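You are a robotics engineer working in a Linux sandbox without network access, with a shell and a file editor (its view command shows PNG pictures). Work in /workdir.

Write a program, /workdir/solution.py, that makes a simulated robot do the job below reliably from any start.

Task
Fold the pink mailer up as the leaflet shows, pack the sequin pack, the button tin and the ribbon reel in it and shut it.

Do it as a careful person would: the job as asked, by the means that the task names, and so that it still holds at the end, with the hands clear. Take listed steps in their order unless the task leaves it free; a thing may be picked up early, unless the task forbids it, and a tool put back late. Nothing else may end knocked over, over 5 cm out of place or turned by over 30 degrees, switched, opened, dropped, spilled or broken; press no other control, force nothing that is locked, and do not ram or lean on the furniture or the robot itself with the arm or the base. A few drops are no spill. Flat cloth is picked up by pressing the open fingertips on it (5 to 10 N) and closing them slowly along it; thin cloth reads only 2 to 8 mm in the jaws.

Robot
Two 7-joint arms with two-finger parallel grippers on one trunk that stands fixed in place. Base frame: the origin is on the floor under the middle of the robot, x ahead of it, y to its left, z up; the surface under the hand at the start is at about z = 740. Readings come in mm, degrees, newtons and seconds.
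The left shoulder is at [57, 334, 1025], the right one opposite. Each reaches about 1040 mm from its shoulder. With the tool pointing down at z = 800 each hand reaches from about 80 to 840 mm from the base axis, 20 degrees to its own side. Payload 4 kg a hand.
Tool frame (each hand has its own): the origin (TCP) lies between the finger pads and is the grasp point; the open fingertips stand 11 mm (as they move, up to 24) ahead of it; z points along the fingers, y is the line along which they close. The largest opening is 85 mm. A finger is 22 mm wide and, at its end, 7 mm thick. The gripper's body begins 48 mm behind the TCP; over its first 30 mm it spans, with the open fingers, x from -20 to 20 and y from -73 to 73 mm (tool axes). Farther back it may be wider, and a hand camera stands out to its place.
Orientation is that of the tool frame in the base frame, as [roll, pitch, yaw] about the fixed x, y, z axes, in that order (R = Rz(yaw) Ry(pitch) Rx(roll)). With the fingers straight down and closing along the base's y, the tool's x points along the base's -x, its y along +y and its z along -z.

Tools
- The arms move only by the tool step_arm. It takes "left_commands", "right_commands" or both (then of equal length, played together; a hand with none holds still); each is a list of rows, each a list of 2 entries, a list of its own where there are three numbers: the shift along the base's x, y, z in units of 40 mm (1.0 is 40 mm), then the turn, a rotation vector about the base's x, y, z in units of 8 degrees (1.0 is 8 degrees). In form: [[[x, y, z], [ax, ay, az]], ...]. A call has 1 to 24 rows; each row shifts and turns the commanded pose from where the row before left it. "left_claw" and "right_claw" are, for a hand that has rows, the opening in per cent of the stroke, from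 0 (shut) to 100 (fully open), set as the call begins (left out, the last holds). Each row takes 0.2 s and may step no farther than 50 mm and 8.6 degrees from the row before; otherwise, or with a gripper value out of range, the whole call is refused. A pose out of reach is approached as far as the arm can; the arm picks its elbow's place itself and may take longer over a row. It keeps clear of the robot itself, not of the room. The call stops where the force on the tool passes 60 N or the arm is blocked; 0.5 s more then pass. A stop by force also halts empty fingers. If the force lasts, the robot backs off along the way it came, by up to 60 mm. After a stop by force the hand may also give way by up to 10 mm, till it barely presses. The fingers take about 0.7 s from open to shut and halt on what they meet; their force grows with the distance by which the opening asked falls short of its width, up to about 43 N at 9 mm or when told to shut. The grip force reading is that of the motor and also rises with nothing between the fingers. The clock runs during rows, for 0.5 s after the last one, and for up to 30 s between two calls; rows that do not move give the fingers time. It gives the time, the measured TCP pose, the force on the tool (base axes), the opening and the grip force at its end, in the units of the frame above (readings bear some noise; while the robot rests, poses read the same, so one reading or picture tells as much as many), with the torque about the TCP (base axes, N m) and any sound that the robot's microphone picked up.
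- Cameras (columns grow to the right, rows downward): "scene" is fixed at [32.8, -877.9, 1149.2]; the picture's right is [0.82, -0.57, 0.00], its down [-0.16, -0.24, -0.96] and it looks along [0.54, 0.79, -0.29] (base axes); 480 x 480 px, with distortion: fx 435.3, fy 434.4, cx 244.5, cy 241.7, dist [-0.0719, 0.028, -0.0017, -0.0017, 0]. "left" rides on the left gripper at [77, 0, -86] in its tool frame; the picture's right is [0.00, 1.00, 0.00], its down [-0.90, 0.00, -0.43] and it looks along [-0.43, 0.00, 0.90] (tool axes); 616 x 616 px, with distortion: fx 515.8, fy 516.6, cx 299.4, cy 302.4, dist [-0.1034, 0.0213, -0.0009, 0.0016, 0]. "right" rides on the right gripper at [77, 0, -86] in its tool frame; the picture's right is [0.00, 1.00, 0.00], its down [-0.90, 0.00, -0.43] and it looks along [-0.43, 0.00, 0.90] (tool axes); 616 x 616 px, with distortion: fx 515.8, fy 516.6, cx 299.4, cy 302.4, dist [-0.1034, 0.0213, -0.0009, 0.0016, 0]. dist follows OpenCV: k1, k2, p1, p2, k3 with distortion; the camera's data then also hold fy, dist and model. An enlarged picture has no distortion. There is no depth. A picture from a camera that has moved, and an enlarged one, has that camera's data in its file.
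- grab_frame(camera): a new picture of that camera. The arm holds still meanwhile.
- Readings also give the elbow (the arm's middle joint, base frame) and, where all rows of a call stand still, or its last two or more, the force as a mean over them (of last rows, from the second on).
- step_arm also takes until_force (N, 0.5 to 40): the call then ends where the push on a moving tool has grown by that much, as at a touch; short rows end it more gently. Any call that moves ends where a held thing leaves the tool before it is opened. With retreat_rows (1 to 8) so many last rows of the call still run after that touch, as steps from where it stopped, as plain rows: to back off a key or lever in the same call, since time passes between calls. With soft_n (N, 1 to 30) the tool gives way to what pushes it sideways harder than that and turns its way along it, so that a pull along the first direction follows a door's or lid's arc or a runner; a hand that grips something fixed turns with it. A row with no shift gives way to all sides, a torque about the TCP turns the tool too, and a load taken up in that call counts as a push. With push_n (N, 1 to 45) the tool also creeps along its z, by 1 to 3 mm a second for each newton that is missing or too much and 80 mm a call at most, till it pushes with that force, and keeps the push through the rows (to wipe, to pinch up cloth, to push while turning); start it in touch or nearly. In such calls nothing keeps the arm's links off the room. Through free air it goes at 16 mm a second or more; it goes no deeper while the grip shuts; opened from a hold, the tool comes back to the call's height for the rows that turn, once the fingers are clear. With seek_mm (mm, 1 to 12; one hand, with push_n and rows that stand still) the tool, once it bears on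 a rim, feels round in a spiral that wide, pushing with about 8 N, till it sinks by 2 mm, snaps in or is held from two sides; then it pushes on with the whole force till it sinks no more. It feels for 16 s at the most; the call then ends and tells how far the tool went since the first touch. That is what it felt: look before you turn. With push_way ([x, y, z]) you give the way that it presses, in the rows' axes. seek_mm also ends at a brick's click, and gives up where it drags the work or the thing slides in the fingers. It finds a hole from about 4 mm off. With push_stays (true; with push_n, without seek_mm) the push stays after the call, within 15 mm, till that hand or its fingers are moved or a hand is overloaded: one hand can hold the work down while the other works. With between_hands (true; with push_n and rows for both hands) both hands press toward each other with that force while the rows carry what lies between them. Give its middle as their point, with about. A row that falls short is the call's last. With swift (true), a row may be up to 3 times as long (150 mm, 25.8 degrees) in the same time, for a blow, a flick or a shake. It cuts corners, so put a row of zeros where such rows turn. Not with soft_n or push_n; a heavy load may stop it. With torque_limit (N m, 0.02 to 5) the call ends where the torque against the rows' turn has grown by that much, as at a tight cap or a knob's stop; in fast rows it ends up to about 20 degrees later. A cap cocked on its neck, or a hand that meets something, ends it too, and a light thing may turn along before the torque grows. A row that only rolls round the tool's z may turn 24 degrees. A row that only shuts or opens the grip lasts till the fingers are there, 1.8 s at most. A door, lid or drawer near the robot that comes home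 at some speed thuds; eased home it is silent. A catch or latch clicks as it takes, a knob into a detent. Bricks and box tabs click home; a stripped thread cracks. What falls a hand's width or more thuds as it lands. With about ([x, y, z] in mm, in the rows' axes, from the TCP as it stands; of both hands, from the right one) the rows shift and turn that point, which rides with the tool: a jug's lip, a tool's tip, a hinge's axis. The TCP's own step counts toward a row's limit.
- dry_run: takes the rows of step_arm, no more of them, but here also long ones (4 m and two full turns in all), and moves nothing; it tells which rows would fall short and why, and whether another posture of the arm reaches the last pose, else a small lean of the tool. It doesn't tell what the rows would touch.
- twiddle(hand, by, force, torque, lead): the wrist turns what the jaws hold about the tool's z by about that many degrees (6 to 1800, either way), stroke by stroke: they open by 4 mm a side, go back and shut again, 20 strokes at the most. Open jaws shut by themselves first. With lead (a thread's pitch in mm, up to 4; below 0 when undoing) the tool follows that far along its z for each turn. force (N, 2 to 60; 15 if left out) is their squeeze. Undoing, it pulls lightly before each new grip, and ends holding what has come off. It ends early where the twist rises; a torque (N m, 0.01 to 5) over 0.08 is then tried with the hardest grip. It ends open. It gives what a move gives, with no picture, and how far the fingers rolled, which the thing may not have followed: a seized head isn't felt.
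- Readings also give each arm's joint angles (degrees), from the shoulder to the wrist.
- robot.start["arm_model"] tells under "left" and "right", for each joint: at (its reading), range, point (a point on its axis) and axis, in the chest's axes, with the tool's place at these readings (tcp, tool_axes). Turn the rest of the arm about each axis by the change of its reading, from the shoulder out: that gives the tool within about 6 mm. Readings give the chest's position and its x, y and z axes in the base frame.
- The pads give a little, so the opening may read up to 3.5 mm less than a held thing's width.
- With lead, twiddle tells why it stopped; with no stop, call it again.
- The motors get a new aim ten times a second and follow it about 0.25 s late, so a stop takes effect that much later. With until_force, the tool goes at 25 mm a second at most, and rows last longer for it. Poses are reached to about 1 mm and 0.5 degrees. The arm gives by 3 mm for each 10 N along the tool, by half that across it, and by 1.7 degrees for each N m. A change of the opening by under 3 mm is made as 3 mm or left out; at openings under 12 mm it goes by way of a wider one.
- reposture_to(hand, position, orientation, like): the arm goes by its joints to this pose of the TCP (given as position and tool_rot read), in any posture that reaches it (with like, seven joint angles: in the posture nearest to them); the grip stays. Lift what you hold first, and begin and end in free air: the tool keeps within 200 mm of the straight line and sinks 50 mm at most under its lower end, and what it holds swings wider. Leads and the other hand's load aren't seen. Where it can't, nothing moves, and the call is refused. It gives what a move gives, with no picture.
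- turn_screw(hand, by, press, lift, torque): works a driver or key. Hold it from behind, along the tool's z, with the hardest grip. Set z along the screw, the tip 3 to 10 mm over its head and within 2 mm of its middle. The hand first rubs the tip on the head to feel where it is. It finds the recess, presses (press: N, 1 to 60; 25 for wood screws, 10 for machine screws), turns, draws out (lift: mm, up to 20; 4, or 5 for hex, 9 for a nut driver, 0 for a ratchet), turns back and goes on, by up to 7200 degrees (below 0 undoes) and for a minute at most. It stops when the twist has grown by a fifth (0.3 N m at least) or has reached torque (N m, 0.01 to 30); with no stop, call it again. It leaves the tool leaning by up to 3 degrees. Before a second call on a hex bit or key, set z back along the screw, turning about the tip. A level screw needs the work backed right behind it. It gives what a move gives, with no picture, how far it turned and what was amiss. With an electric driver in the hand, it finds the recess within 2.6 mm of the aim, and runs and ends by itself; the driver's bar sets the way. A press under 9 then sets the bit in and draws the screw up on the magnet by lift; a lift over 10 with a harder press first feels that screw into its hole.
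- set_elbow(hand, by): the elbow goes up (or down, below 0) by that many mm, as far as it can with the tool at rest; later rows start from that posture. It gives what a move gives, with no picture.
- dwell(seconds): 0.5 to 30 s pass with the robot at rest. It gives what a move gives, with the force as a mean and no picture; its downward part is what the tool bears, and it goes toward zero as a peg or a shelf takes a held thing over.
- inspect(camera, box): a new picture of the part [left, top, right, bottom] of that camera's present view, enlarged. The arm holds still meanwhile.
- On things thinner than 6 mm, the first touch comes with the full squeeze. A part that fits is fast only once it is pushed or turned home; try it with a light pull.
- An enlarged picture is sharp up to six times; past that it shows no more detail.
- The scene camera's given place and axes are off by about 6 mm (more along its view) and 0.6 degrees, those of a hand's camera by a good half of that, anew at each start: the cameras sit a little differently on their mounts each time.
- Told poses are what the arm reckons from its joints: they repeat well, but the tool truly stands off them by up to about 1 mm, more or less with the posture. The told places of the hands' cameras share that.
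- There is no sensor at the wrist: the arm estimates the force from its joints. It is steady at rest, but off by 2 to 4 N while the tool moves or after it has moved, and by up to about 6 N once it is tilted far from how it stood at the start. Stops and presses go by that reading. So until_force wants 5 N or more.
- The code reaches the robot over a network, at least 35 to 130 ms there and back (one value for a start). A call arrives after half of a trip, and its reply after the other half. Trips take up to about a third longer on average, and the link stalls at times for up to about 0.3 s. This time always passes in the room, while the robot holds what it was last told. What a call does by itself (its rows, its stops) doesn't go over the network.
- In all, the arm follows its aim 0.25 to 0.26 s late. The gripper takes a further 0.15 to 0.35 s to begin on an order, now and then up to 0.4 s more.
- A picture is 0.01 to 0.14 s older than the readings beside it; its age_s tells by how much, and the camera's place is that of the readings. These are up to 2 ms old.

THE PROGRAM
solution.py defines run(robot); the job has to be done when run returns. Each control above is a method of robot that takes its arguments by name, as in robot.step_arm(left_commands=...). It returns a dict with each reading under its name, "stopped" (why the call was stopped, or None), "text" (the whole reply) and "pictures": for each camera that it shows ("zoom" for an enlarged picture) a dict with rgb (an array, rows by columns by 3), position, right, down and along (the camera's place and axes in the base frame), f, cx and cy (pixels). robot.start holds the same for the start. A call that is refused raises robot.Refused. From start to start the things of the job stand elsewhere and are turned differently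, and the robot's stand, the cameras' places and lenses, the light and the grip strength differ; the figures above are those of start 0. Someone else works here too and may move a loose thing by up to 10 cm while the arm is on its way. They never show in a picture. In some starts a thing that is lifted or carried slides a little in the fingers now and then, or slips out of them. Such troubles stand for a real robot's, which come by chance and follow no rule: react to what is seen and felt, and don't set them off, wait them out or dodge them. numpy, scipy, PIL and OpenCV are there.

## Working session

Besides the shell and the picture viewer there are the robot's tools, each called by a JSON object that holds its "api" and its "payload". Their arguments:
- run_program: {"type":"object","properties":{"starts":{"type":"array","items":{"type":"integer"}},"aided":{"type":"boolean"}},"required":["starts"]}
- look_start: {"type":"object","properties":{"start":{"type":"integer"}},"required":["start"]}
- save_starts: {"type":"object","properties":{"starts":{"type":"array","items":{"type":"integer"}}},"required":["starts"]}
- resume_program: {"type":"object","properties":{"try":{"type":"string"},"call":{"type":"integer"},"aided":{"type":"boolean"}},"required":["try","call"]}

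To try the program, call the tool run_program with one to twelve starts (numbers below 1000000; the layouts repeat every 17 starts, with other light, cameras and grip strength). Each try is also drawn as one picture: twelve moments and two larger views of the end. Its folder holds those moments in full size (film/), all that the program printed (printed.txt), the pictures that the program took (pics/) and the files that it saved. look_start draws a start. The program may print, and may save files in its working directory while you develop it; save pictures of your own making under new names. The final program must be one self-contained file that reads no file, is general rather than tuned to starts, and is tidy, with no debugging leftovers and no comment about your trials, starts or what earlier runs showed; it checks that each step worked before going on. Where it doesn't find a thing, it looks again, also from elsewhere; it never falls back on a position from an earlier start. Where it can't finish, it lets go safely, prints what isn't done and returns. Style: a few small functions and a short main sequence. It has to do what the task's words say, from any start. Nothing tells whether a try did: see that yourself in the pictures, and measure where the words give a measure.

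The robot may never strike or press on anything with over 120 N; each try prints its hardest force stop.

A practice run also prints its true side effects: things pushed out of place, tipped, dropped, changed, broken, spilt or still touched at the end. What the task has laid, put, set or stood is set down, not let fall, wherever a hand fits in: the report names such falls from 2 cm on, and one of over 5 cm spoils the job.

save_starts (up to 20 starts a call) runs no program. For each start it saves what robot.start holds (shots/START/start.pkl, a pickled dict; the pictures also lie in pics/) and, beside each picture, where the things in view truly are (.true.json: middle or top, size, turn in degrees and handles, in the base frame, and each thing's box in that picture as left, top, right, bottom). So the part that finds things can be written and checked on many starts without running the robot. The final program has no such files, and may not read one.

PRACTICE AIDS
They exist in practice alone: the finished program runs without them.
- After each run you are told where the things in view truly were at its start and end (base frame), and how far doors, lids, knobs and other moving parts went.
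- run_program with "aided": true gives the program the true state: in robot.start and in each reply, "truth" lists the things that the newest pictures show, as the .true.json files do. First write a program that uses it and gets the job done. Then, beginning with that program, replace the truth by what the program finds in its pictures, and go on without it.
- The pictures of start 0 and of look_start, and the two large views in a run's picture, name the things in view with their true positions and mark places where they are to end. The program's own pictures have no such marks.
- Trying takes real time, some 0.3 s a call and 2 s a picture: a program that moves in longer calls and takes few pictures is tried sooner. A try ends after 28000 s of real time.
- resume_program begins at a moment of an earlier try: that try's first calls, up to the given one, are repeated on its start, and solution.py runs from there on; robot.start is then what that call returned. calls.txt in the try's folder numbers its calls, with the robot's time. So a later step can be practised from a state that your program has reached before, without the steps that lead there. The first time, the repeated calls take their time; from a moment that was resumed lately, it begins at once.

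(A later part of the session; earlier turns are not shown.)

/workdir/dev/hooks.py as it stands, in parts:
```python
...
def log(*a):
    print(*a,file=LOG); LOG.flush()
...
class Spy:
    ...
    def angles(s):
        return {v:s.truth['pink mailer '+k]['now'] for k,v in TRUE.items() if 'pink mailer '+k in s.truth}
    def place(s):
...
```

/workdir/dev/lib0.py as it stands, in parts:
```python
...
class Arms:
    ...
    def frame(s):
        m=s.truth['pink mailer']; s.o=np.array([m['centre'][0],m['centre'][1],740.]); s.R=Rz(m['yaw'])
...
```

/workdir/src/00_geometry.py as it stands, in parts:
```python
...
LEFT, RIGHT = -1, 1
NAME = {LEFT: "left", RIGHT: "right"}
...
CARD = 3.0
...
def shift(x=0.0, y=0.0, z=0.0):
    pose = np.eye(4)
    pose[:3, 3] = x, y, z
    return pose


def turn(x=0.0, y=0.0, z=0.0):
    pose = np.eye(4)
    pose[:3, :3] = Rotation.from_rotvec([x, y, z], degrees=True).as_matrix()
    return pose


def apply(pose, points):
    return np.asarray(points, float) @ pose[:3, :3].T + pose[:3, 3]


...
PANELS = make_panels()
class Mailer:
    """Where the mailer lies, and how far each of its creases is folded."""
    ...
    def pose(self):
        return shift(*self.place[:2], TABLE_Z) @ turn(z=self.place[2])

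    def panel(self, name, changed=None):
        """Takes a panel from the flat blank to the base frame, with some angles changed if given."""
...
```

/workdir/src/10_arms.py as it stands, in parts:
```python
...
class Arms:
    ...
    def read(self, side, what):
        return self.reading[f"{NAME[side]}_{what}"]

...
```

View /workdir/dev/layouts.png

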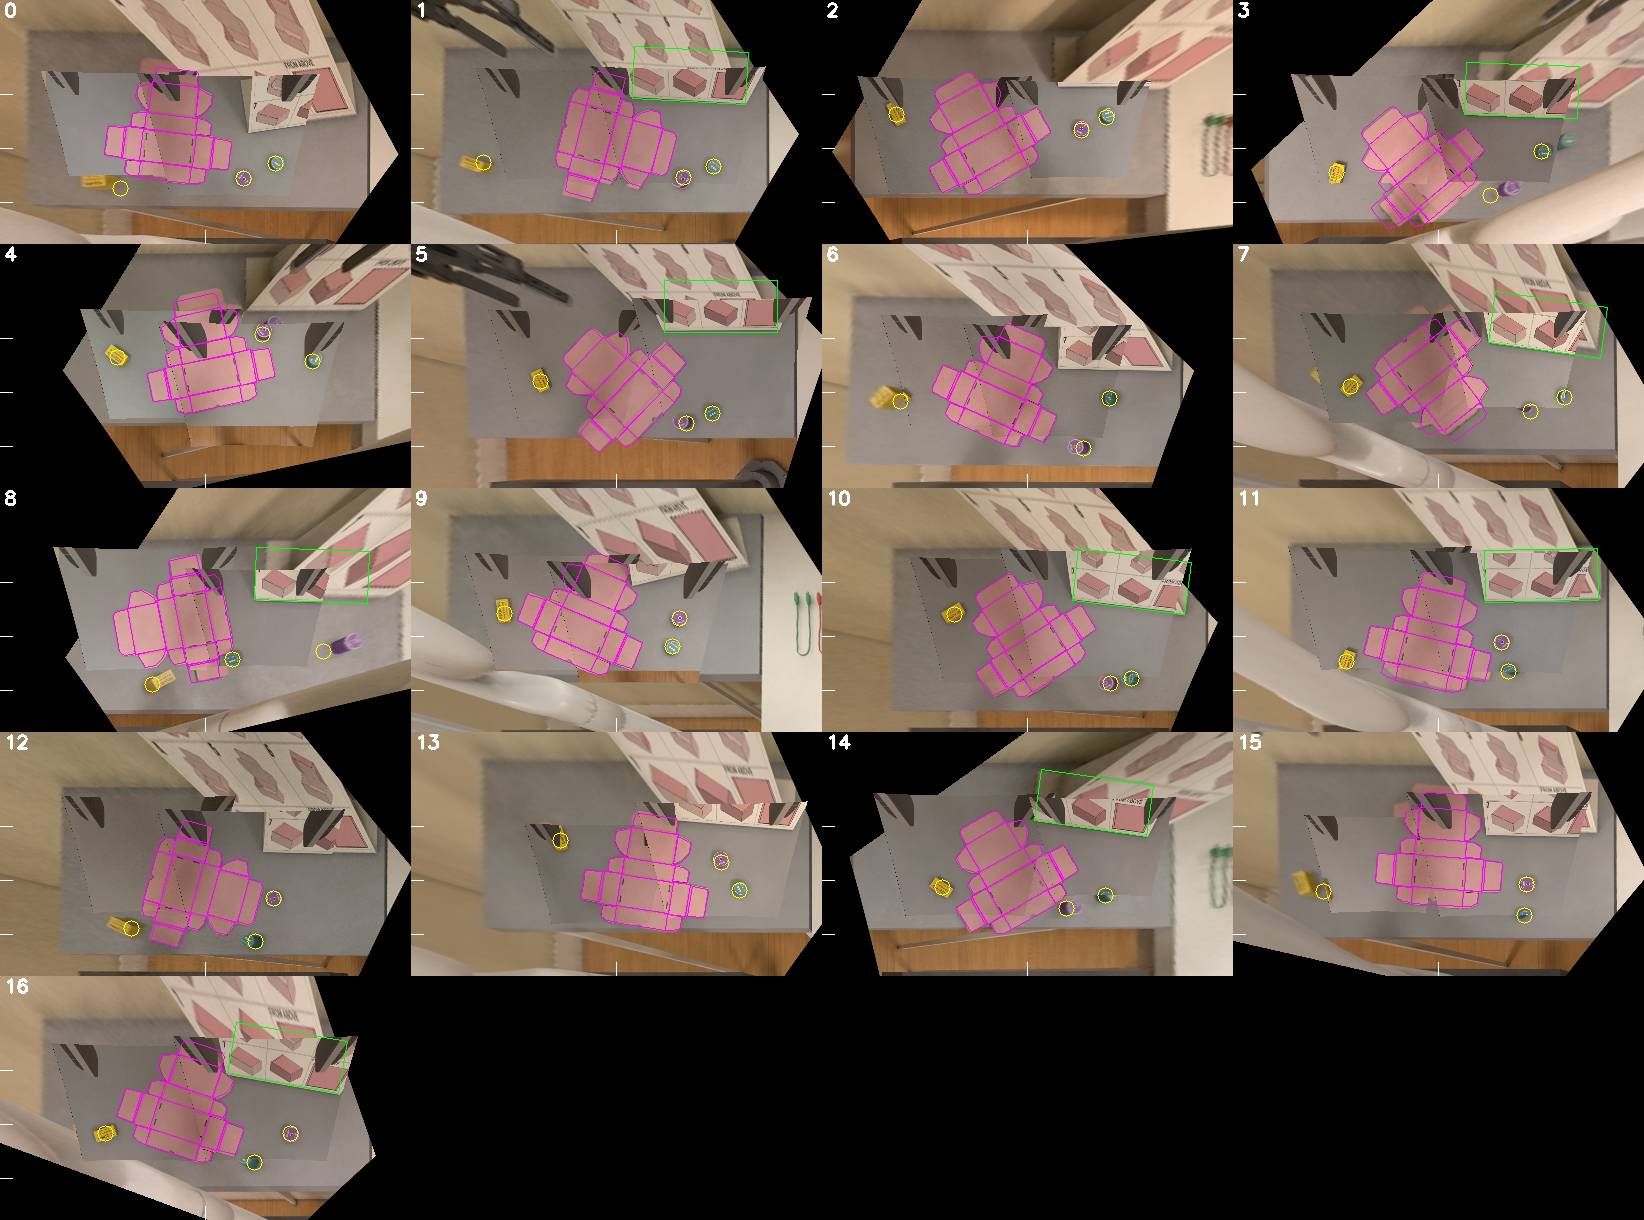

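View /workdir/dev/b.png

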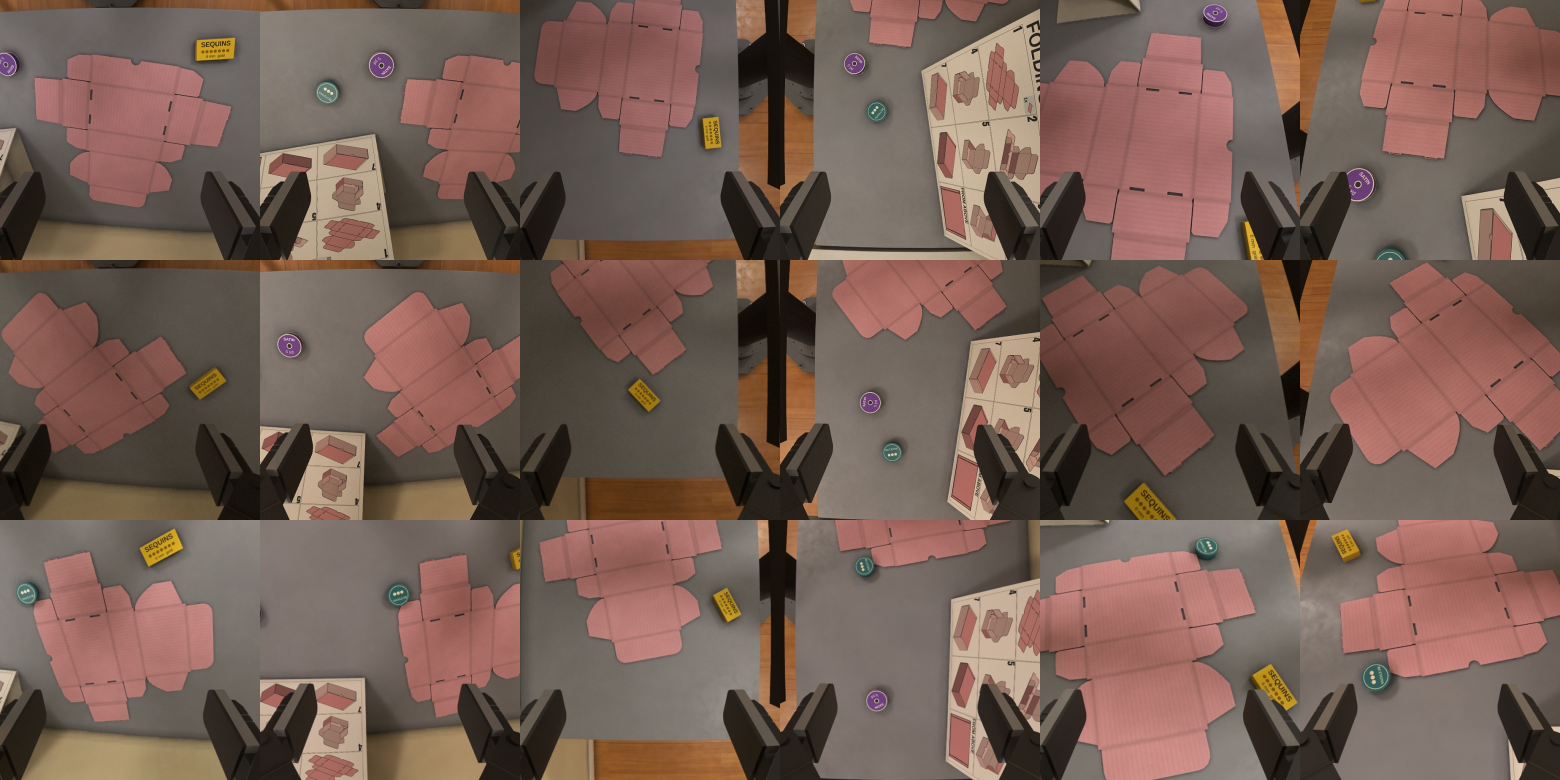

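```bash
cd /workdir && ls runs/*/look*.pkl | tr '\n' ' ' && python - <<'E'
import pickle,cv2,numpy as np,glob
fs=sorted(glob.glob('runs/014_start15/look*.pkl'))[:4]+sorted(glob.glob('runs/024_start15/look*.pkl'))[::2][:4]+sorted(glob.glob('runs/026_start15/look*.pkl'))[::2][:4]
ims=[]
for f in fs:
    d=pickle.load(open(f,'rb')); p=list(d['pic'].values())[0]
    L=np.log(cv2.GaussianBlur(p['rgb'].astype(np.float32),(0,0),1)+4); a=L[...,0]-L[...,1]; b=L[...,2]-L[...,1]
    m=(a>0.27)&(b>-0.25)&(b<0.15)
    im=(255*(p['rgb'][:,:,::-1]/255.)**0.7).astype(np.uint8).copy()
    e=cv2.morphologyEx(m.astype(np.uint8),cv2.MORPH_GRADIENT,np.ones((2,2)))>0
    im[e]=(0,255,0); cv2.putText(im,f[5:],(4,20),0,0.7,(0,255,255),2)
    ims.append(cv2.resize(im,(420,420),interpolation=cv2.INTER_AREA))
while len(ims)%4: ims.append(0*ims[0])
cv2.imwrite('dev/a.png',np.vstack([np.hstack(ims[i:i+4]) for i in range(0,len(ims),4)]))
E
```

```text
runs/014_start0/look009.pkl runs/014_start0/look026.pkl runs/014_start0/look029.pkl runs/014_start0/look056.pkl runs/014_start0/look059.pkl runs/014_start0/look073.pkl runs/014_start0/look080.pkl runs/014_start0/look094.pkl runs/014_start0/look114.pkl runs/014_start0/look121.pkl runs/014_start0/look145.pkl runs/014_start11/look009.pkl runs/014_start11/look025.pkl runs/014_start11/look028.pkl runs/014_start11/look055.pkl runs/014_start11/look058.pkl runs/014_start11/look071.pkl runs/014_start11/look078.pkl runs/014_start11/look092.pkl runs/014_start11/look112.pkl runs/014_start11/look118.pkl runs/014_start11/look142.pkl runs/014_start15/look009.pkl runs/014_start15/look026.pkl runs/014_start15/look029.pkl runs/014_start15/look056.pkl runs/014_start15/look059.pkl runs/014_start15/look073.pkl runs/014_start15/look080.pkl runs/014_start15/look094.pkl runs/014_start15/look114.pkl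 runs/014_start15/look121.pkl runs/014_start15/look145.pkl runs/015_start15/look001.pkl runs/015_start15/look004.pkl runs/015_start15/look024.pkl runs/015_start15/look038.pkl runs/015_start15/look096.pkl runs/016_start15/look001.pkl runs/016_start15/look010.pkl runs/016_start15/look034.pkl runs/017_start15/look001.pkl runs/017_start15/look004.pkl runs/017_start15/look018.pkl runs/017_start15/look025.pkl runs/017_start15/look039.pkl runs/017_start15/look048.pkl runs/017_start15/look072.pkl runs/018_start15/look001.pkl runs/018_start15/look004.pkl runs/018_start15/look008.pkl runs/018_start15/look009.pkl runs/018_start15/look024.pkl runs/018_start15/look030.pkl runs/019_start15/look001.pkl runs/019_start15/look004.pkl runs/019_start15/look008.pkl runs/019_start15/look009.pkl runs/019_start15/look024.pkl runs/019_start15/look030.pkl runs/020_start15/look001.pkl runs/020_start15/look016.pkl runs/020_start15/look022.pkl runs/021_start15/look001.pkl runs/021_start15/look004.pkl runs/021_start15/look025.pkl runs/021_start15/look032.pkl runs/021_start15/look035.pkl runs/021_start15/look061.pkl runs/021_start15/look062.pkl runs/022_start15/look001.pkl runs/022_start15/look011.pkl runs/023_start15/look001.pkl runs/023_start15/look004.pkl runs/023_start15/look011.pkl runs/023_start15/look016.pkl runs/024_start15/look001.pkl runs/024_start15/look004.pkl runs/024_start15/look009.pkl runs/024_start15/look025.pkl runs/024_start15/look031.pkl runs/024_start15/look034.pkl runs/024_start15/look060.pkl runs/024_start15/look061.pkl runs/025_start15/look001.pkl runs/025_start15/look012.pkl runs/025_start15/look019.pkl runs/025_start15/look032.pkl runs/025_start15/look041.pkl runs/025_start15/look054.pkl runs/025_start15/look060.pkl runs/026_start15/look001.pkl runs/026_start15/look006.pkl runs/026_start15/look019.pkl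 runs/026_start15/look028.pkl runs/026_start15/look035.pkl runs/026_start15/look044.pkl runs/026_start15/look057.pkl runs/026_start15/look063.pkl 
```

View /workdir/dev/a.png

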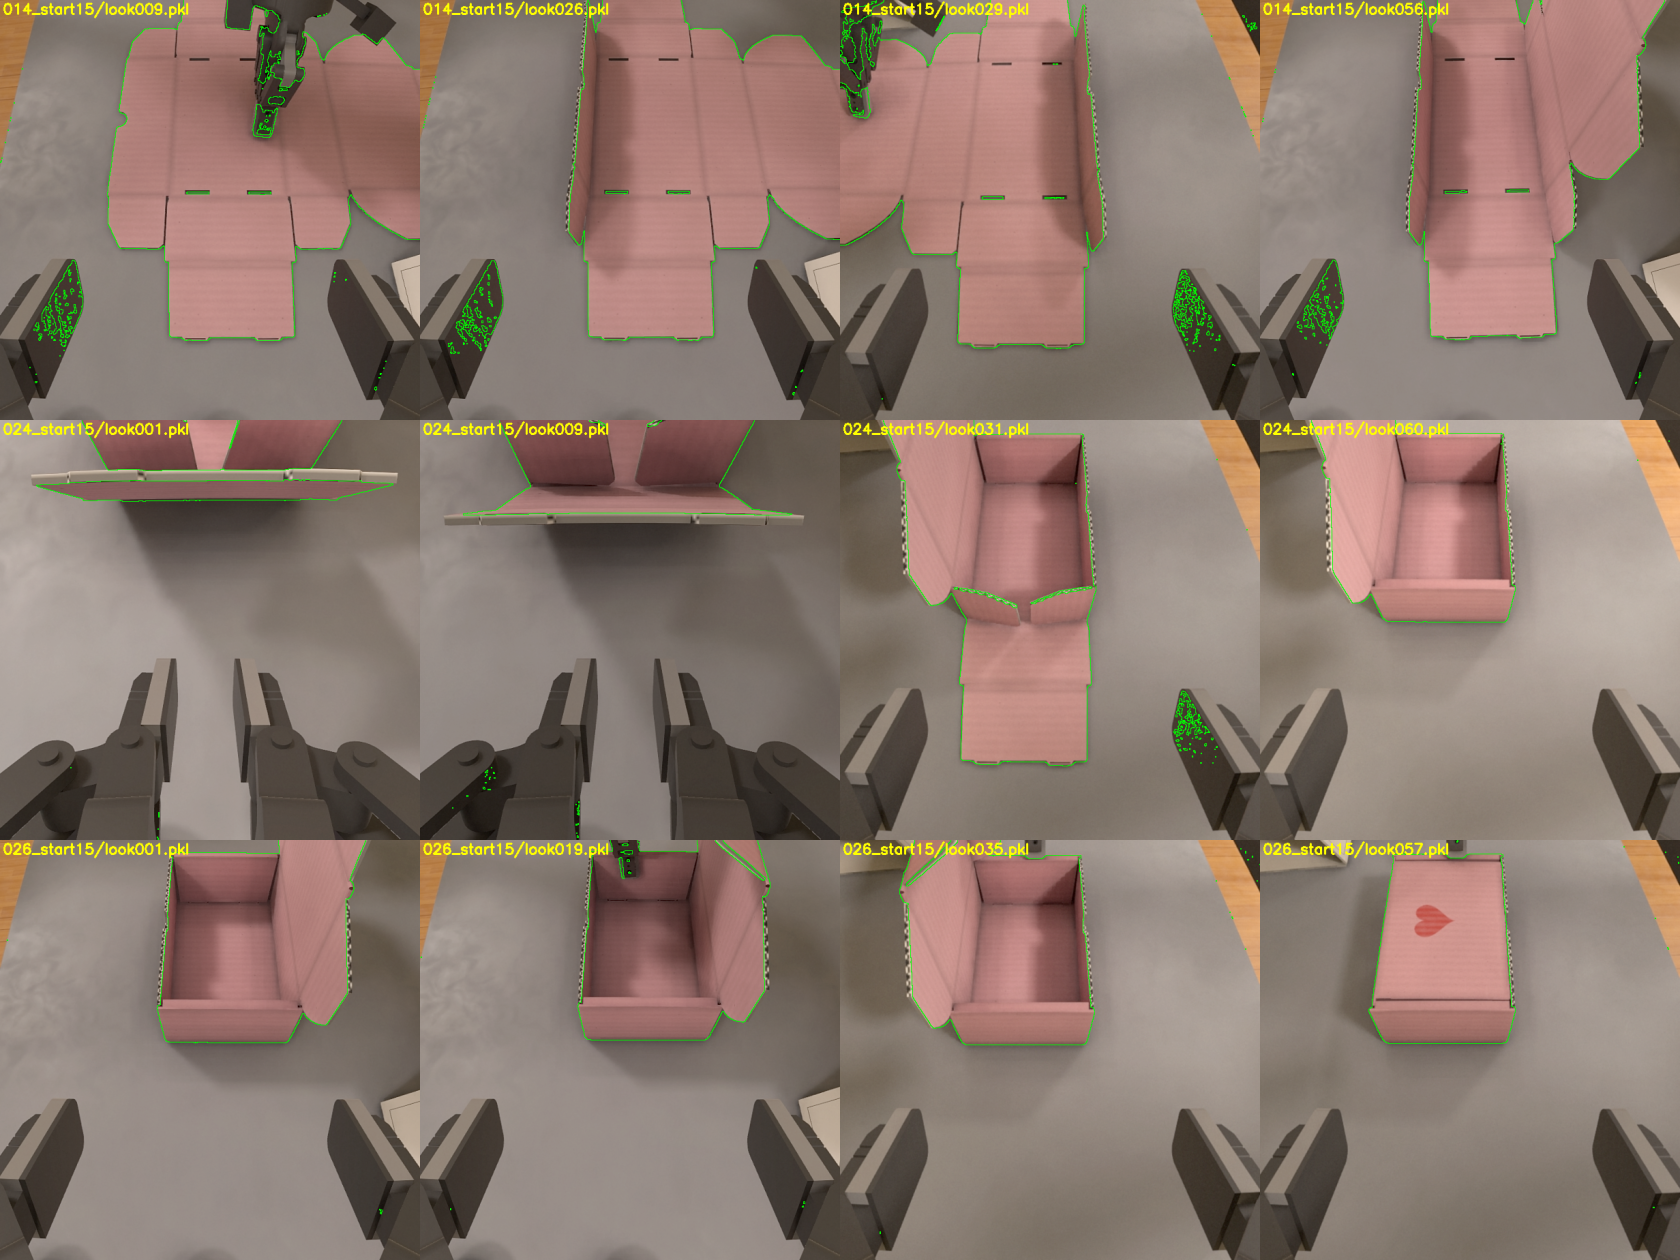

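```bash
cd /workdir && cat > src/20_sight.py <<'E'


# ---------------------------------------------------------------- seeing

# Ranges of log(red / green), log(blue / green) and log(brightness), all against the grey of the table.
COLOURS = {
    "table": ((-0.1, -0.1, -0.8), (0.13, 0.1, 0.42)),
    "fingers": ((-3, -3, -9), (3, 3, -0.75)),
    "mailer": ((0.19, -0.18, -0.75), (1.2, 0.2, 3)),
    "sequin pack": ((-0.1, -9, -1.2), (0.33, -0.7, 3)),
    "button tin": ((-3, -0.25, -1.6), (-0.18, 0.4, 3)),
    "ribbon reel": ((0.05, 0.28, -1.6), (1.2, 3, 3)),
}
SHOWN = 616


def closed(mask, size=7):
    return cv2.morphologyEx(mask, cv2.MORPH_CLOSE, cv2.getStructuringElement(cv2.MORPH_ELLIPSE, (size, size)))


def signed_distance(mask):
    """Pixels from the edge of a mask, below zero inside it."""
    inside, outside = (cv2.distanceTransform(np.uint8(m), cv2.DIST_L2, cv2.DIST_MASK_PRECISE) for m in (mask > 0, mask == 0))
    return np.where(mask, 0.5 - inside, outside - 0.5)


def sample(image, pixels, beyond=0.0):
    return ndimage.map_coordinates(image, np.moveaxis(pixels, -1, 0)[::-1], order=1, cval=beyond, output=float)


class Picture:
    """A picture of a hand's camera, freed of distortion and sorted by colour."""

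    def __init__(self, data, mount):
        self.lens = np.array([[data["f"], 0, data["cx"]], [0, data["fy"], data["cy"]], [0, 0, 1]])
        self.told = shift(*data["position"])
        self.told[:3, :3] = np.column_stack([data["right"], data["down"], data["along"]])
        self.mount = mount
        rgb = cv2.undistort(np.float32(data["rgb"]), self.lens, np.array(data["dist"], float))
        red, green, blue = cv2.split(np.log(cv2.GaussianBlur(rgb, (0, 0), 1) + 4))
        tint = np.dstack([red - green, blue - green, np.maximum(red, np.maximum(green, blue))])
        grey = (np.abs(tint[..., 0] - 0.05) < 0.16) & (np.abs(tint[..., 1] + 0.08) < 0.16) & (tint[..., 2] > 3.8)
        tint -= np.median(tint[grey], axis=0) if grey.any() else (0.05, -0.08, 4.6)
        self.masks = {name: cv2.inRange(tint, *span) // 255 for name, span in COLOURS.items()}
        self.masks["mailer"] = closed(cv2.medianBlur(self.masks["mailer"], 3))
        self.from_pink = signed_distance(self.masks["mailer"])
        self.votes = np.where(self.masks["mailer"], 1, self.masks["fingers"] - 1.0)

    @property
    def camera(self):
        return self.told @ shift(*self.mount[:3]) @ turn(*self.mount[3:])

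    def project(self, points):
        camera = self.camera
        seen = (points - camera[:3, 3]) @ camera[:3, :3] @ self.lens.T
        return seen[..., :2] / np.maximum(seen[..., 2:], 1)


def spread(corners, spacing):
    """Points along a closed outline."""
    return np.vstack([np.linspace(a, b, int(np.hypot(*np.subtract(a, b)) / spacing) + 2)[1:]
                      for a, b in zip(corners, np.roll(corners, -1, axis=0))])


def faces(box, picture):
    """Takes each panel's face that the camera sees from the plane of the blank to the base frame."""
    eye, poses = picture.camera[:3, 3], {name: box.panel(name) for name in PANELS}
    return {name: pose @ shift(z=CARD * ((eye - pose[:3, 3]) @ pose[:3, 2] > CARD / 2)) for name, pose in poses.items()}


def flat(points):
    return np.column_stack([points, np.zeros(len(points))])


def silhouette(box, picture):
    mask = np.zeros_like(picture.masks["mailer"])
    for name, face in faces(box, picture).items():
        corners = picture.project(apply(face, flat(PANELS[name][3])))
        cv2.fillConvexPoly(mask, np.int32(16 * corners), 1, shift=4)
    return closed(mask)


def contour(box, picture):
    """For each panel, the points of its edges that should lie on the pink outline in this picture."""
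    depth = -signed_distance(silhouette(box, picture))
    unhidden = 1.0 - cv2.dilate(cv2.medianBlur(picture.masks["fingers"], 9), np.ones((9, 9)))
    points = {}
    for name, face in faces(box, picture).items():
        edge = flat(spread(PANELS[name][3], 5))
        pixels = picture.project(apply(face, edge))
        edge = edge[(sample(depth, pixels, 9) < 1.5) & (sample(unhidden, pixels) > 0.5) & (np.abs(pixels - SHOWN / 2).max(1) < SHOWN / 2 - 10)]
        points[name] = apply(np.linalg.inv(box.panel(name)) @ face, edge)
    return points


def fit_mailer(box, pictures, free=(), mounts=()):
    """Fits the mailer's place, some of its angles and, if given, the cameras' mounts to the pink outlines.

    Returns the share of the outlines that then lies where it should.
    """
    start = np.concatenate([box.place, [box.angles[name] for name in free], *mounts])
    doubt = np.concatenate([(20, 20, 10), [4] * len(free), *[(2, 2, 3, 0.2, 0.2, 0.2)] * len(mounts)])

    def misses(values):
        box.place[:], angles, *parts = np.split(values, [3, *range(3 + len(free), len(values), 6)])
        box.angles.update(zip(free, angles))
        for mount, part in zip(mounts, parts):
            mount[:] = part
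        poses = {name: box.panel(name) for name in PANELS}
        return np.concatenate([sample(picture.from_pink, picture.project(np.vstack([apply(poses[n], p) for n, p in points.items()])), 50)
                               for picture, points in zip(pictures, contours)])
    values = start
    for scale in (8, 3, 1):
        contours = [contour(box, picture) for picture in pictures]
        values = values + least_squares(lambda change: np.append(misses(values + change), (values + change - start) / doubt), 0 * start,
                                        loss="cauchy", f_scale=scale, x_scale=doubt, max_nfev=15).x
        left = np.abs(misses(values))
    return np.sum(left < 2.5) / max(len(left), 60)


def search_mailer(box, pictures, reach, swing):
    """Tries places all round the present one, and keeps that which puts most of the card on pink."""
    points = []
    for name, (*_, outline) in PANELS.items():
        middle = np.mean(outline, axis=0)
        inner = middle + 0.8 * (spread(outline, 60) - middle)
        points.append(apply(np.linalg.inv(box.pose) @ box.panel(name), flat(inner)))
    points = np.vstack(points)
    for reach, swing, step in ((reach, swing, 20), (24, 8, 6)):
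        moves = flat(np.mgrid[-reach:reach + 1:step, -reach:reach + 1:step].reshape(2, -1).T)
        best = []
        for yaw in np.arange(-swing, swing + 1, step * 0.4):
            placed = apply(box.pose @ turn(z=yaw), points) + moves[:, None]
            score = sum(sample(picture.votes, picture.project(placed)).sum(1) for picture in pictures)
            best.append((score.max(), *moves[score.argmax(), :2], yaw))
        box.place += max(best)[1:]
E
cat > dev/vt1.py <<'E'
import sys,glob,pickle,time
exec(''.join(open(f).read() for f in sorted(glob.glob('/workdir/src/[0-2]*.py'))))
np.set_printoptions(suppress=True,precision=2,linewidth=200)
M={}
for f in sorted(glob.glob('/workdir/runs/027*/survey.pkl')):
    d=pickle.load(open(f,'rb')); s=int(f.split('start')[1].split('/')[0]); t=time.time()
    mounts={k:np.zeros(6) for k in NAME}
    P=[Picture(v['pic'],mounts[v['side']]) for v in d['views']]
    box=Mailer(520,0,0); search_mailer(box,P[:2],240,180); t1=time.time()-t; e0=box.place-d['place']
    q0=fit_mailer(box,P); e1=box.place-d['place']
    q=fit_mailer(box,P,mounts=list(mounts.values())); e2=box.place-d['place']
    for e in (e0,e1,e2): e[2]=(e[2]+180)%360-180
    print(s,f'{t1:.1f}s {time.time()-t:.1f}s',e0,e1,f'{q0:.2f}',e2,f'{q:.2f}',*mounts.values()); M[s]=mounts
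pickle.dump(M,open('/workdir/dev/mounts.pkl','wb'))
E
python dev/vt1.py
```

```text
0 0.7s 2.0s [ 5.8  -4.2   0.97] [ 1.94 -0.09  0.01] 0.49 [-1.08 -0.05  0.03] 0.96 [ 2.48 -2.76  8.57  0.08  0.24  0.18] [ 0.57 -3.59  7.74  0.05 -0.2   0.09]
1 0.5s 2.1s [-2.99  3.02  0.39] [1.02 2.63 0.03] 0.58 [-0.86  1.72  0.26] 0.96 [-3.38 -0.7  -7.03  0.13  0.57 -0.47] [-5.97 -0.35  6.59  0.02  0.32  0.03]
11 0.5s 2.0s [ 5.36 -0.1  -0.08] [ 2.89  1.47 -0.12] 0.66 [1.13 0.11 0.16] 0.95 [ 1.08 -4.08  0.2  -0.24  0.18 -0.29] [-2.53  1.65  8.65  0.25  0.17  0.04]
12 0.6s 2.2s [ 3.31 -1.05 -1.57] [-1.37  1.35 -0.29] 0.54 [-0.89  1.3  -0.06] 0.97 [ 2.98  2.01  9.3  -0.21 -0.03  0.01] [ 0.36  3.37  1.95  0.17  0.06 -0.45]
13 0.5s 2.0s [ 3.98 -0.01  0.44] [ 1.91 -0.83  0.25] 0.58 [-0.78  1.22 -0.12] 0.95 [ 1.1  -3.81  7.68 -0.34 -0.06  0.34] [-1.83 -5.41  3.7   0.03  0.14  0.11]
15 0.5s 2.5s [ 4.04  3.04 -1.15] [-0.24  1.54  0.06] 0.67 [-0.42  0.54  0.12] 0.95 [-2.61 -0.9   5.26  0.03  0.18 -0.09] [-2.64  2.71  6.35  0.03  0.09 -0.28]
4 0.6s 2.6s [ 7.32  0.93 -1.22] [ 0.71  0.62 -0.35] 0.74 [-0.93  1.34  0.07] 0.95 [ 2.23 -5.43 -2.55 -0.26  0.02 -0.05] [-3.12  1.76  5.33  0.28  0.5  -0.23]
5 0.5s 2.3s [ 7.9  -3.06  1.62] [ 2.81 -0.8   0.31] 0.45 [ 0.48 -0.3   0.02] 0.95 [ 1.19 -1.48  4.76  0.09  0.05  0.18] [-1.37 -5.29  5.9   0.08 -0.02  0.06]
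7 0.6s 2.1s [ 3.07 -0.    0.39] [ 0.9  -2.06 -0.25] 0.71 [-0.2  -0.59 -0.02] 0.95 [ 1.21 -1.08 -0.46  0.06  0.27  0.07] [ 3.08 -0.9  -3.5  -0.09 -0.24 -0.29]
8 0.8s 2.4s [-3.87 -1.06  0.51] [-2.05 -1.52 -0.04] 0.54 [-0.6  -0.78  0.01] 0.95 [ 1.5  -0.16 10.05  0.19 -0.01  0.08] [ 0.61 -1.66 -3.9  -0.26  0.26  0.03]
```

```bash
cd /workdir && cat > dev/vt2.py <<'E'
import sys,glob,pickle,time
exec(''.join(open(f).read() for f in sorted(glob.glob('/workdir/src/[0-2]*.py'))))
np.set_printoptions(suppress=True,precision=1,linewidth=200)
def sh(n): return {'front':'F','back':'B','lid':'lid','tuck':'tuck','floor':'floor'}.get(n) or n[0].upper()+''.join(w[0] for w in n.split()[1:])
M=pickle.load(open('/workdir/dev/mounts.pkl','rb')); rng=np.random.default_rng(0)
def draw(box,p,rgb,d):
    im=cv2.undistort(rgb,p.lens,np.array(d['dist']))[:,:,::-1]; im=(255*(im/255.)**0.7).astype(np.uint8).copy()
    for n,e in contour(box,p).items():
        if len(e):
            uv=p.project(apply(box.panel(n),e)); r=sample(p.from_pink,uv)
            for (u,v),x in zip(uv,r): cv2.circle(im,(int(u),int(v)),2,(0,255,0) if abs(x)<1.2 else (0,0,255) if x>0 else (255,0,0),-1)
    return im
ims=[]
for f in sorted(sum((glob.glob('/workdir/runs/'+a) for a in sys.argv[1:]),[])):
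    d=pickle.load(open(f,'rb')); s=int(f.split('start')[1].split('/')[0]); t=time.time()
    (h,pd),=d['pic'].items(); side=LEFT if h=='left' else RIGHT
    p=Picture(pd,M[s][side]); box=Mailer(*(d['place']+rng.normal(size=3)*(4,4,1.5))); box.angles.update(d['angles'])
    free=[n for n in PANELS if abs(box.angles[n])>5]
    for n in free: box.angles[n]+=rng.normal()*3
    q=fit_mailer(box,[p],free); e=box.place-d['place']
    print(f[14:-4],h[0],f'{time.time()-t:.1f}s',e,f'{q:.2f}',' '.join(f"{sh(n)}{d['angles'][n]:.0f}{box.angles[n]-d['angles'][n]:+.0f}" for n in free if abs(box.angles[n]-d['angles'][n])>2.5))
    im=draw(box,p,pd['rgb'],pd); cv2.putText(im,f[14:],(4,20),0,0.7,(0,255,255),2); ims.append(cv2.resize(im,(420,420),interpolation=cv2.INTER_AREA))
ims=ims[:12]
while len(ims)%4: ims.append(0*ims[0])
cv2.imwrite('/workdir/dev/a.png',np.vstack([np.hstack(ims[i:i+4]) for i in range(0,len(ims),4)]))
E
python dev/vt2.py '014_start0/look0[0-8]*.pkl' '014_start11/look0[0-8]*.pkl' '017*/look*.pkl' '024*/look*.pkl' '026*/look*.pkl'; python dev/vt2.py '014_start11/look0[0-7][589].pkl' '024*/look0[236]*.pkl' '026*/look0[135]*.pkl' >/dev/null
```

```text
014_start0/look009 r 0.2s [-1.   0.5  0. ] 0.93 
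014_start0/look026 r 0.3s [-0.5  0.9  0. ] 0.95 
014_start0/look029 l 0.2s [-1.   0.7 -0. ] 0.95 
014_start0/look056 r 0.2s [-1.   0.5  0.1] 0.91 
014_start0/look059 l 0.3s [-0.9  0.4 -0.1] 0.91 
014_start0/look073 l 0.3s [-0.5  0.8  0. ] 0.91 Rfe-6+38
014_start0/look080 r 0.3s [-0.8  0.7 -0.2] 0.92 Lbe50-3
014_start11/look009 r 0.1s [1.4 0.2 0.2] 0.93 
014_start11/look025 r 0.2s [ 1.6  0.3 -0. ] 0.95 
014_start11/look028 l 0.2s [ 0.7  1.  -0.3] 0.95 
014_start11/look055 r 0.2s [ 1.3 -0.3  0. ] 0.91 
014_start11/look058 l 0.2s [0.9 0.3 0.1] 0.92 
014_start11/look071 l 0.3s [0.8 0.3 0.1] 0.94 Lfe80+56 Lbe78+5
014_start11/look078 r 0.2s [ 1.6 -0.4 -0. ] 0.92 Lbe78-5
017_start15/look001 l 0.2s [0.5 0.8 0.2] 0.28 Lfe-6-58 Rfe-6+4
017_start15/look004 l 0.2s [0.2 0.6 0.1] 0.92 
017_start15/look018 l 0.4s [0.3 0.3 0.2] 0.93 
017_start15/look025 r 0.4s [-1.  -0.   0.1] 0.88 Lfe82+6 Lbe78-7
017_start15/look039 r 0.3s [-0.3  0.1 -0.1] 0.90 Lfe82+6 Lbe78+4 Rbe80+3
017_start15/look048 r 0.3s [-0.4  0.1  0. ] 0.89 Lfe82+12 Rfe82-5
017_start15/look072 r 0.4s [-0.6  0.3 -0. ] 0.94 Lfe82+8 Rt51-21 Ri65+3 Rfe82-6 Rbe80+3
024_start15/look001 r 0.5s [-2.1  2.4  0.3] 0.90 B79-4 Lbe78-6 Rfe82+3
024_start15/look004 r 0.7s [-2.   2.8  0.2] 0.91 B79-5
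024_start15/look009 r 0.5s [-1.2 -0.7  0.3] 0.81 Lfe82-4 Lbe79+5 Rbe80+4
024_start15/look025 r 0.3s [-0.1  1.3 -0.2] 0.96 Lfe90-6 Lbe90+3 Rt80-3 Rfe90-6 Rbe90-3
024_start15/look031 l 0.4s [0.7 0.5 0.1] 0.93 Lfe82-7 Lbe78-5 Rfe90+5 Rbe90-4
024_start15/look034 l 0.4s [0.5 0.4 0.2] 0.91 Lfe82-7 Rfe90-4
024_start15/look060 l 0.5s [ 1.  -0.8  0.3] 0.96 Lfe90-6 Lbe90-3 Ri97-6 Rfe90-21 Rbe90-32
024_start15/look061 r 0.4s [-0.3  0.6 -0.4] 0.95 Lo90-3 Li99-4 Lfe90+3 Lbe90+5 Rt82-4 Ri97-5 Rfe90-3 Rbe90-6
026_start15/look001 r 0.5s [52.6 -3.2  0. ] 0.42 Li99+5 Lfe90-38 Rt82+8 Rfe90+8
026_start15/look006 r 0.5s [-0.1  0.8 -0.5] 0.96 Lfe90+7 Rt82-3
026_start15/look019 r 0.6s [-0.8  0.8 -0.2] 0.77 B89+16 tuck54+3 Lo90-9 Lt81-4 Li99-3 Rt82-4 Ri97+4
026_start15/look028 r 0.6s [-0.6  1.3 -0.2] 0.89 Li99-4 Lfe90-4 Rt82-3 Rbe90-6 Rw81-5
026_start15/look035 l 0.5s [ 1.5 -1.1  0.6] 0.93 Lbe90-6 Ri92+4 Rfe90-4 Rbe90+3
026_start15/look044 l 0.5s [ 0.6 -1.1  0.3] 0.91 Li98+3 Lw85-3 Rfe90-5
026_start15/look057 l 0.6s [ 0.5 -0.5  0.1] 0.96 lid90-5 tuck90-3 Lt81+4 Lfe90-6 Lbe90-5 Rt93+5 Rfe90-5 Rbe90+6
026_start15/look063 r 0.5s [-0.8  1.   0.2] 0.95 lid90+3 tuck90+3 Lo90-3 Lt81+6 Li98+3 Lw89-3
```

View /workdir/dev/a.png

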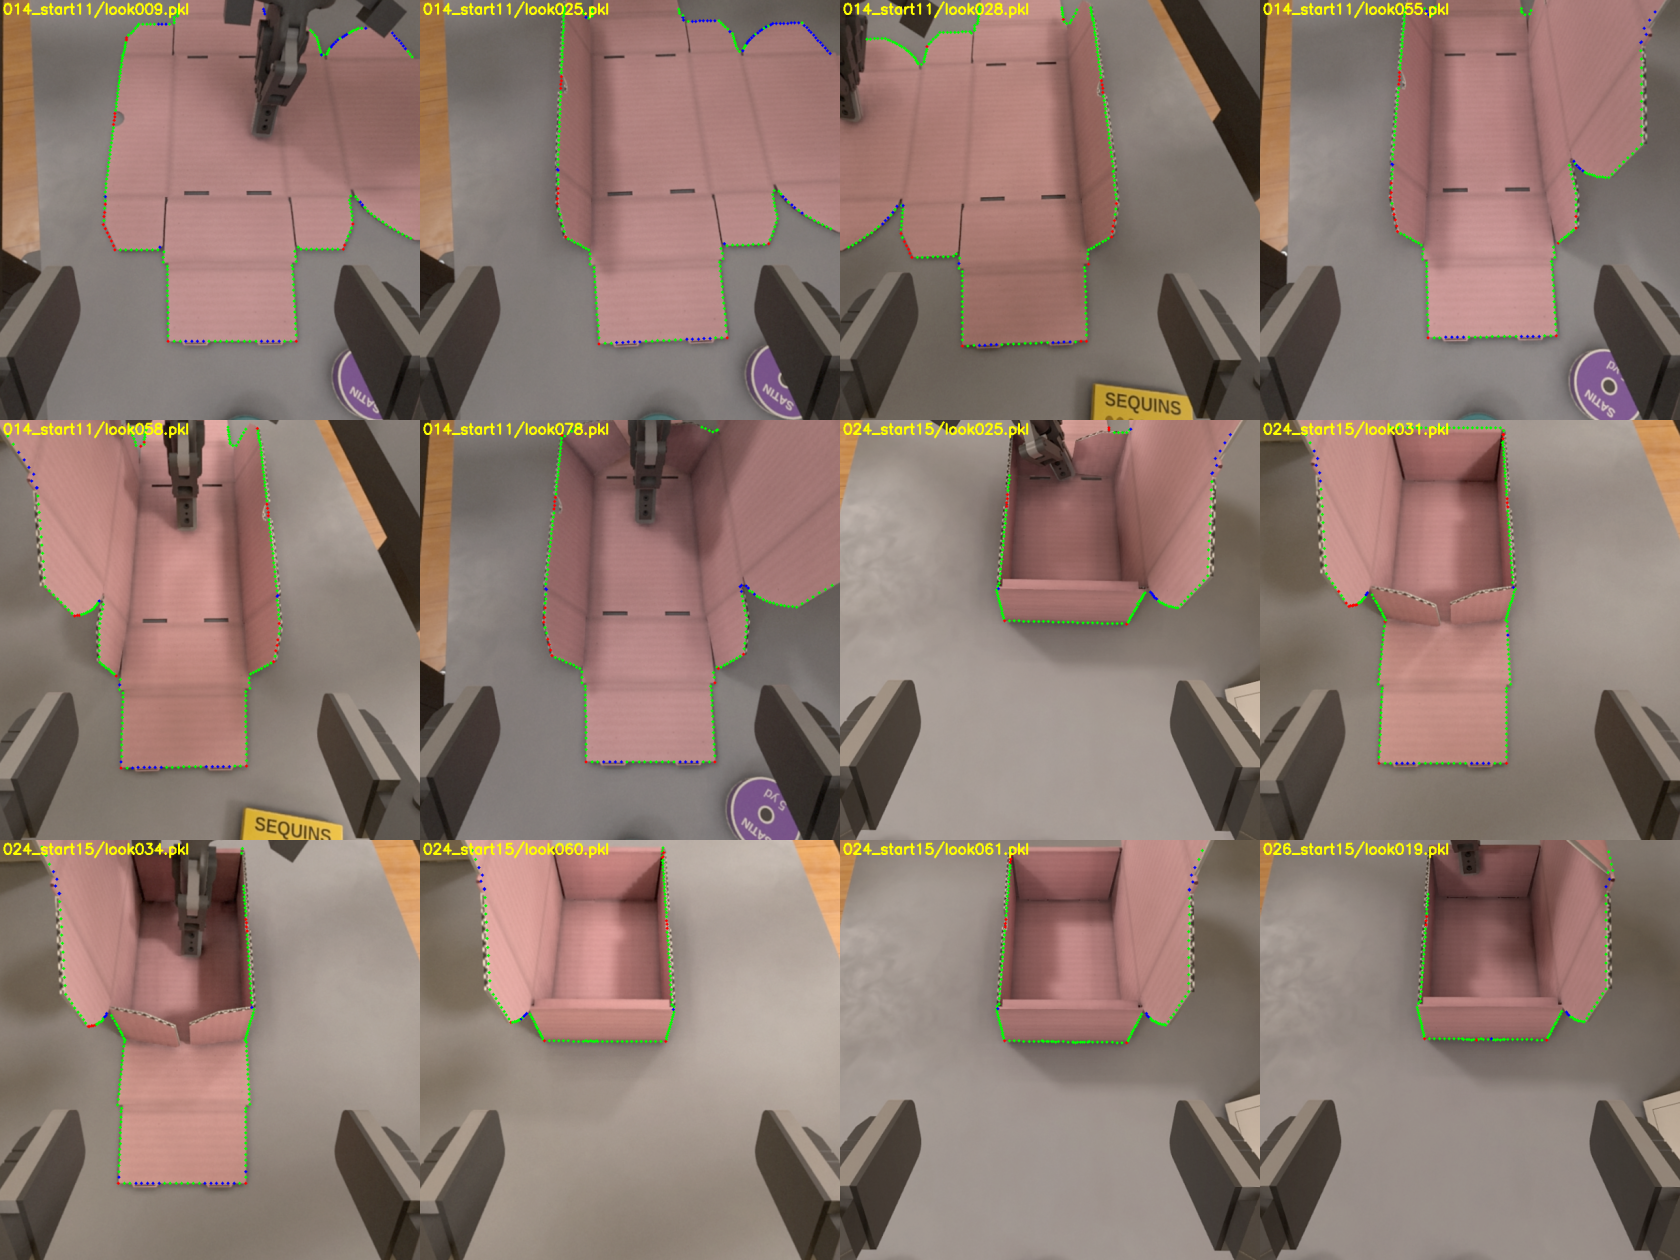

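```bash
cd /workdir && cat > dev/vt3.py <<'E'
import sys,glob,pickle,time
exec(''.join(open(f).read() for f in sorted(glob.glob('/workdir/src/[0-2]*.py'))))
M=pickle.load(open('/workdir/dev/mounts.pkl','rb'))
X,Y=np.meshgrid(np.arange(0,240,.25),np.arange(305,-130,-.25)); acc=0*X; cnt=0*X+1e-6
for f in sorted(glob.glob('/workdir/runs/027*/survey.pkl')):
    d=pickle.load(open(f,'rb')); s=int(f.split('start')[1].split('/')[0])
    P=[Picture(v['pic'],M[s][v['side']]) for v in d['views']]; box=Mailer(*d['place']); fit_mailer(box,P)
    for p in P[4:]+P[:1]:
        for sg in (1,-1):
            uv=p.project(apply(box.pose,np.stack([sg*X,Y,0*X+3],-1))); v=sample(p.from_pink,uv,np.nan); ok=np.isfinite(v)&(sample(p.masks['fingers'],uv)<.1)
            acc+=np.where(ok,np.clip(v,-3,3),0); cnt+=ok
m=(acc/cnt<0).astype(np.uint8); c=max(cv2.findContours(m,cv2.RETR_EXTERNAL,cv2.CHAIN_APPROX_NONE)[0],key=len)
a=cv2.approxPolyDP(c,2.0,True)[:,0]; print([(float(x*.25),float(305-y*.25)) for x,y in a])
E
python dev/vt3.py
```

```text
[(0.0, 293.25), (0.0, -111.0), (3.75, -111.75), (6.25, -113.25), (11.5, -120.75), (16.25, -121.75), (91.75, -121.5), (98.5, -119.25), (123.5, -117.5), (147.75, -104.5), (149.25, -102.5), (149.75, -67.5), (148.75, -63.5), (150.5, -61.25), (160.25, -60.0), (162.75, -57.5), (165.75, -56.0), (223.75, -53.5), (227.75, -51.75), (228.5, -44.25), (231.0, -38.75), (231.0, -22.75), (228.5, -15.75), (228.5, 16.75), (231.0, 24.25), (231.0, 39.0), (228.5, 44.75), (228.25, 51.25), (226.75, 53.25), (224.75, 54.0), (166.0, 56.75), (163.5, 57.5), (159.0, 61.0), (152.0, 61.25), (150.0, 62.0), (148.75, 63.75), (149.75, 69.75), (149.75, 100.25), (148.5, 104.5), (125.75, 117.75), (121.25, 118.75), (100.25, 120.25), (97.75, 121.25), (96.75, 122.5), (96.5, 124.75), (97.75, 126.25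), (105.5, 130.25), (112.0, 135.0), (122.0, 145.0), (131.75, 158.0), (139.5, 170.75), (141.0, 175.5), (140.75, 207.75), (139.75, 210.5), (137.5, 212.25), (92.5, 228.25), (88.5, 231.25), (87.0, 235.75), (83.0, 239.25), (82.5, 241.0), (82.5, 271.25), (81.0, 279.0), (76.75, 285.75), (73.75, 288.5), (68.5, 291.5), (61.25, 293.25)]
```

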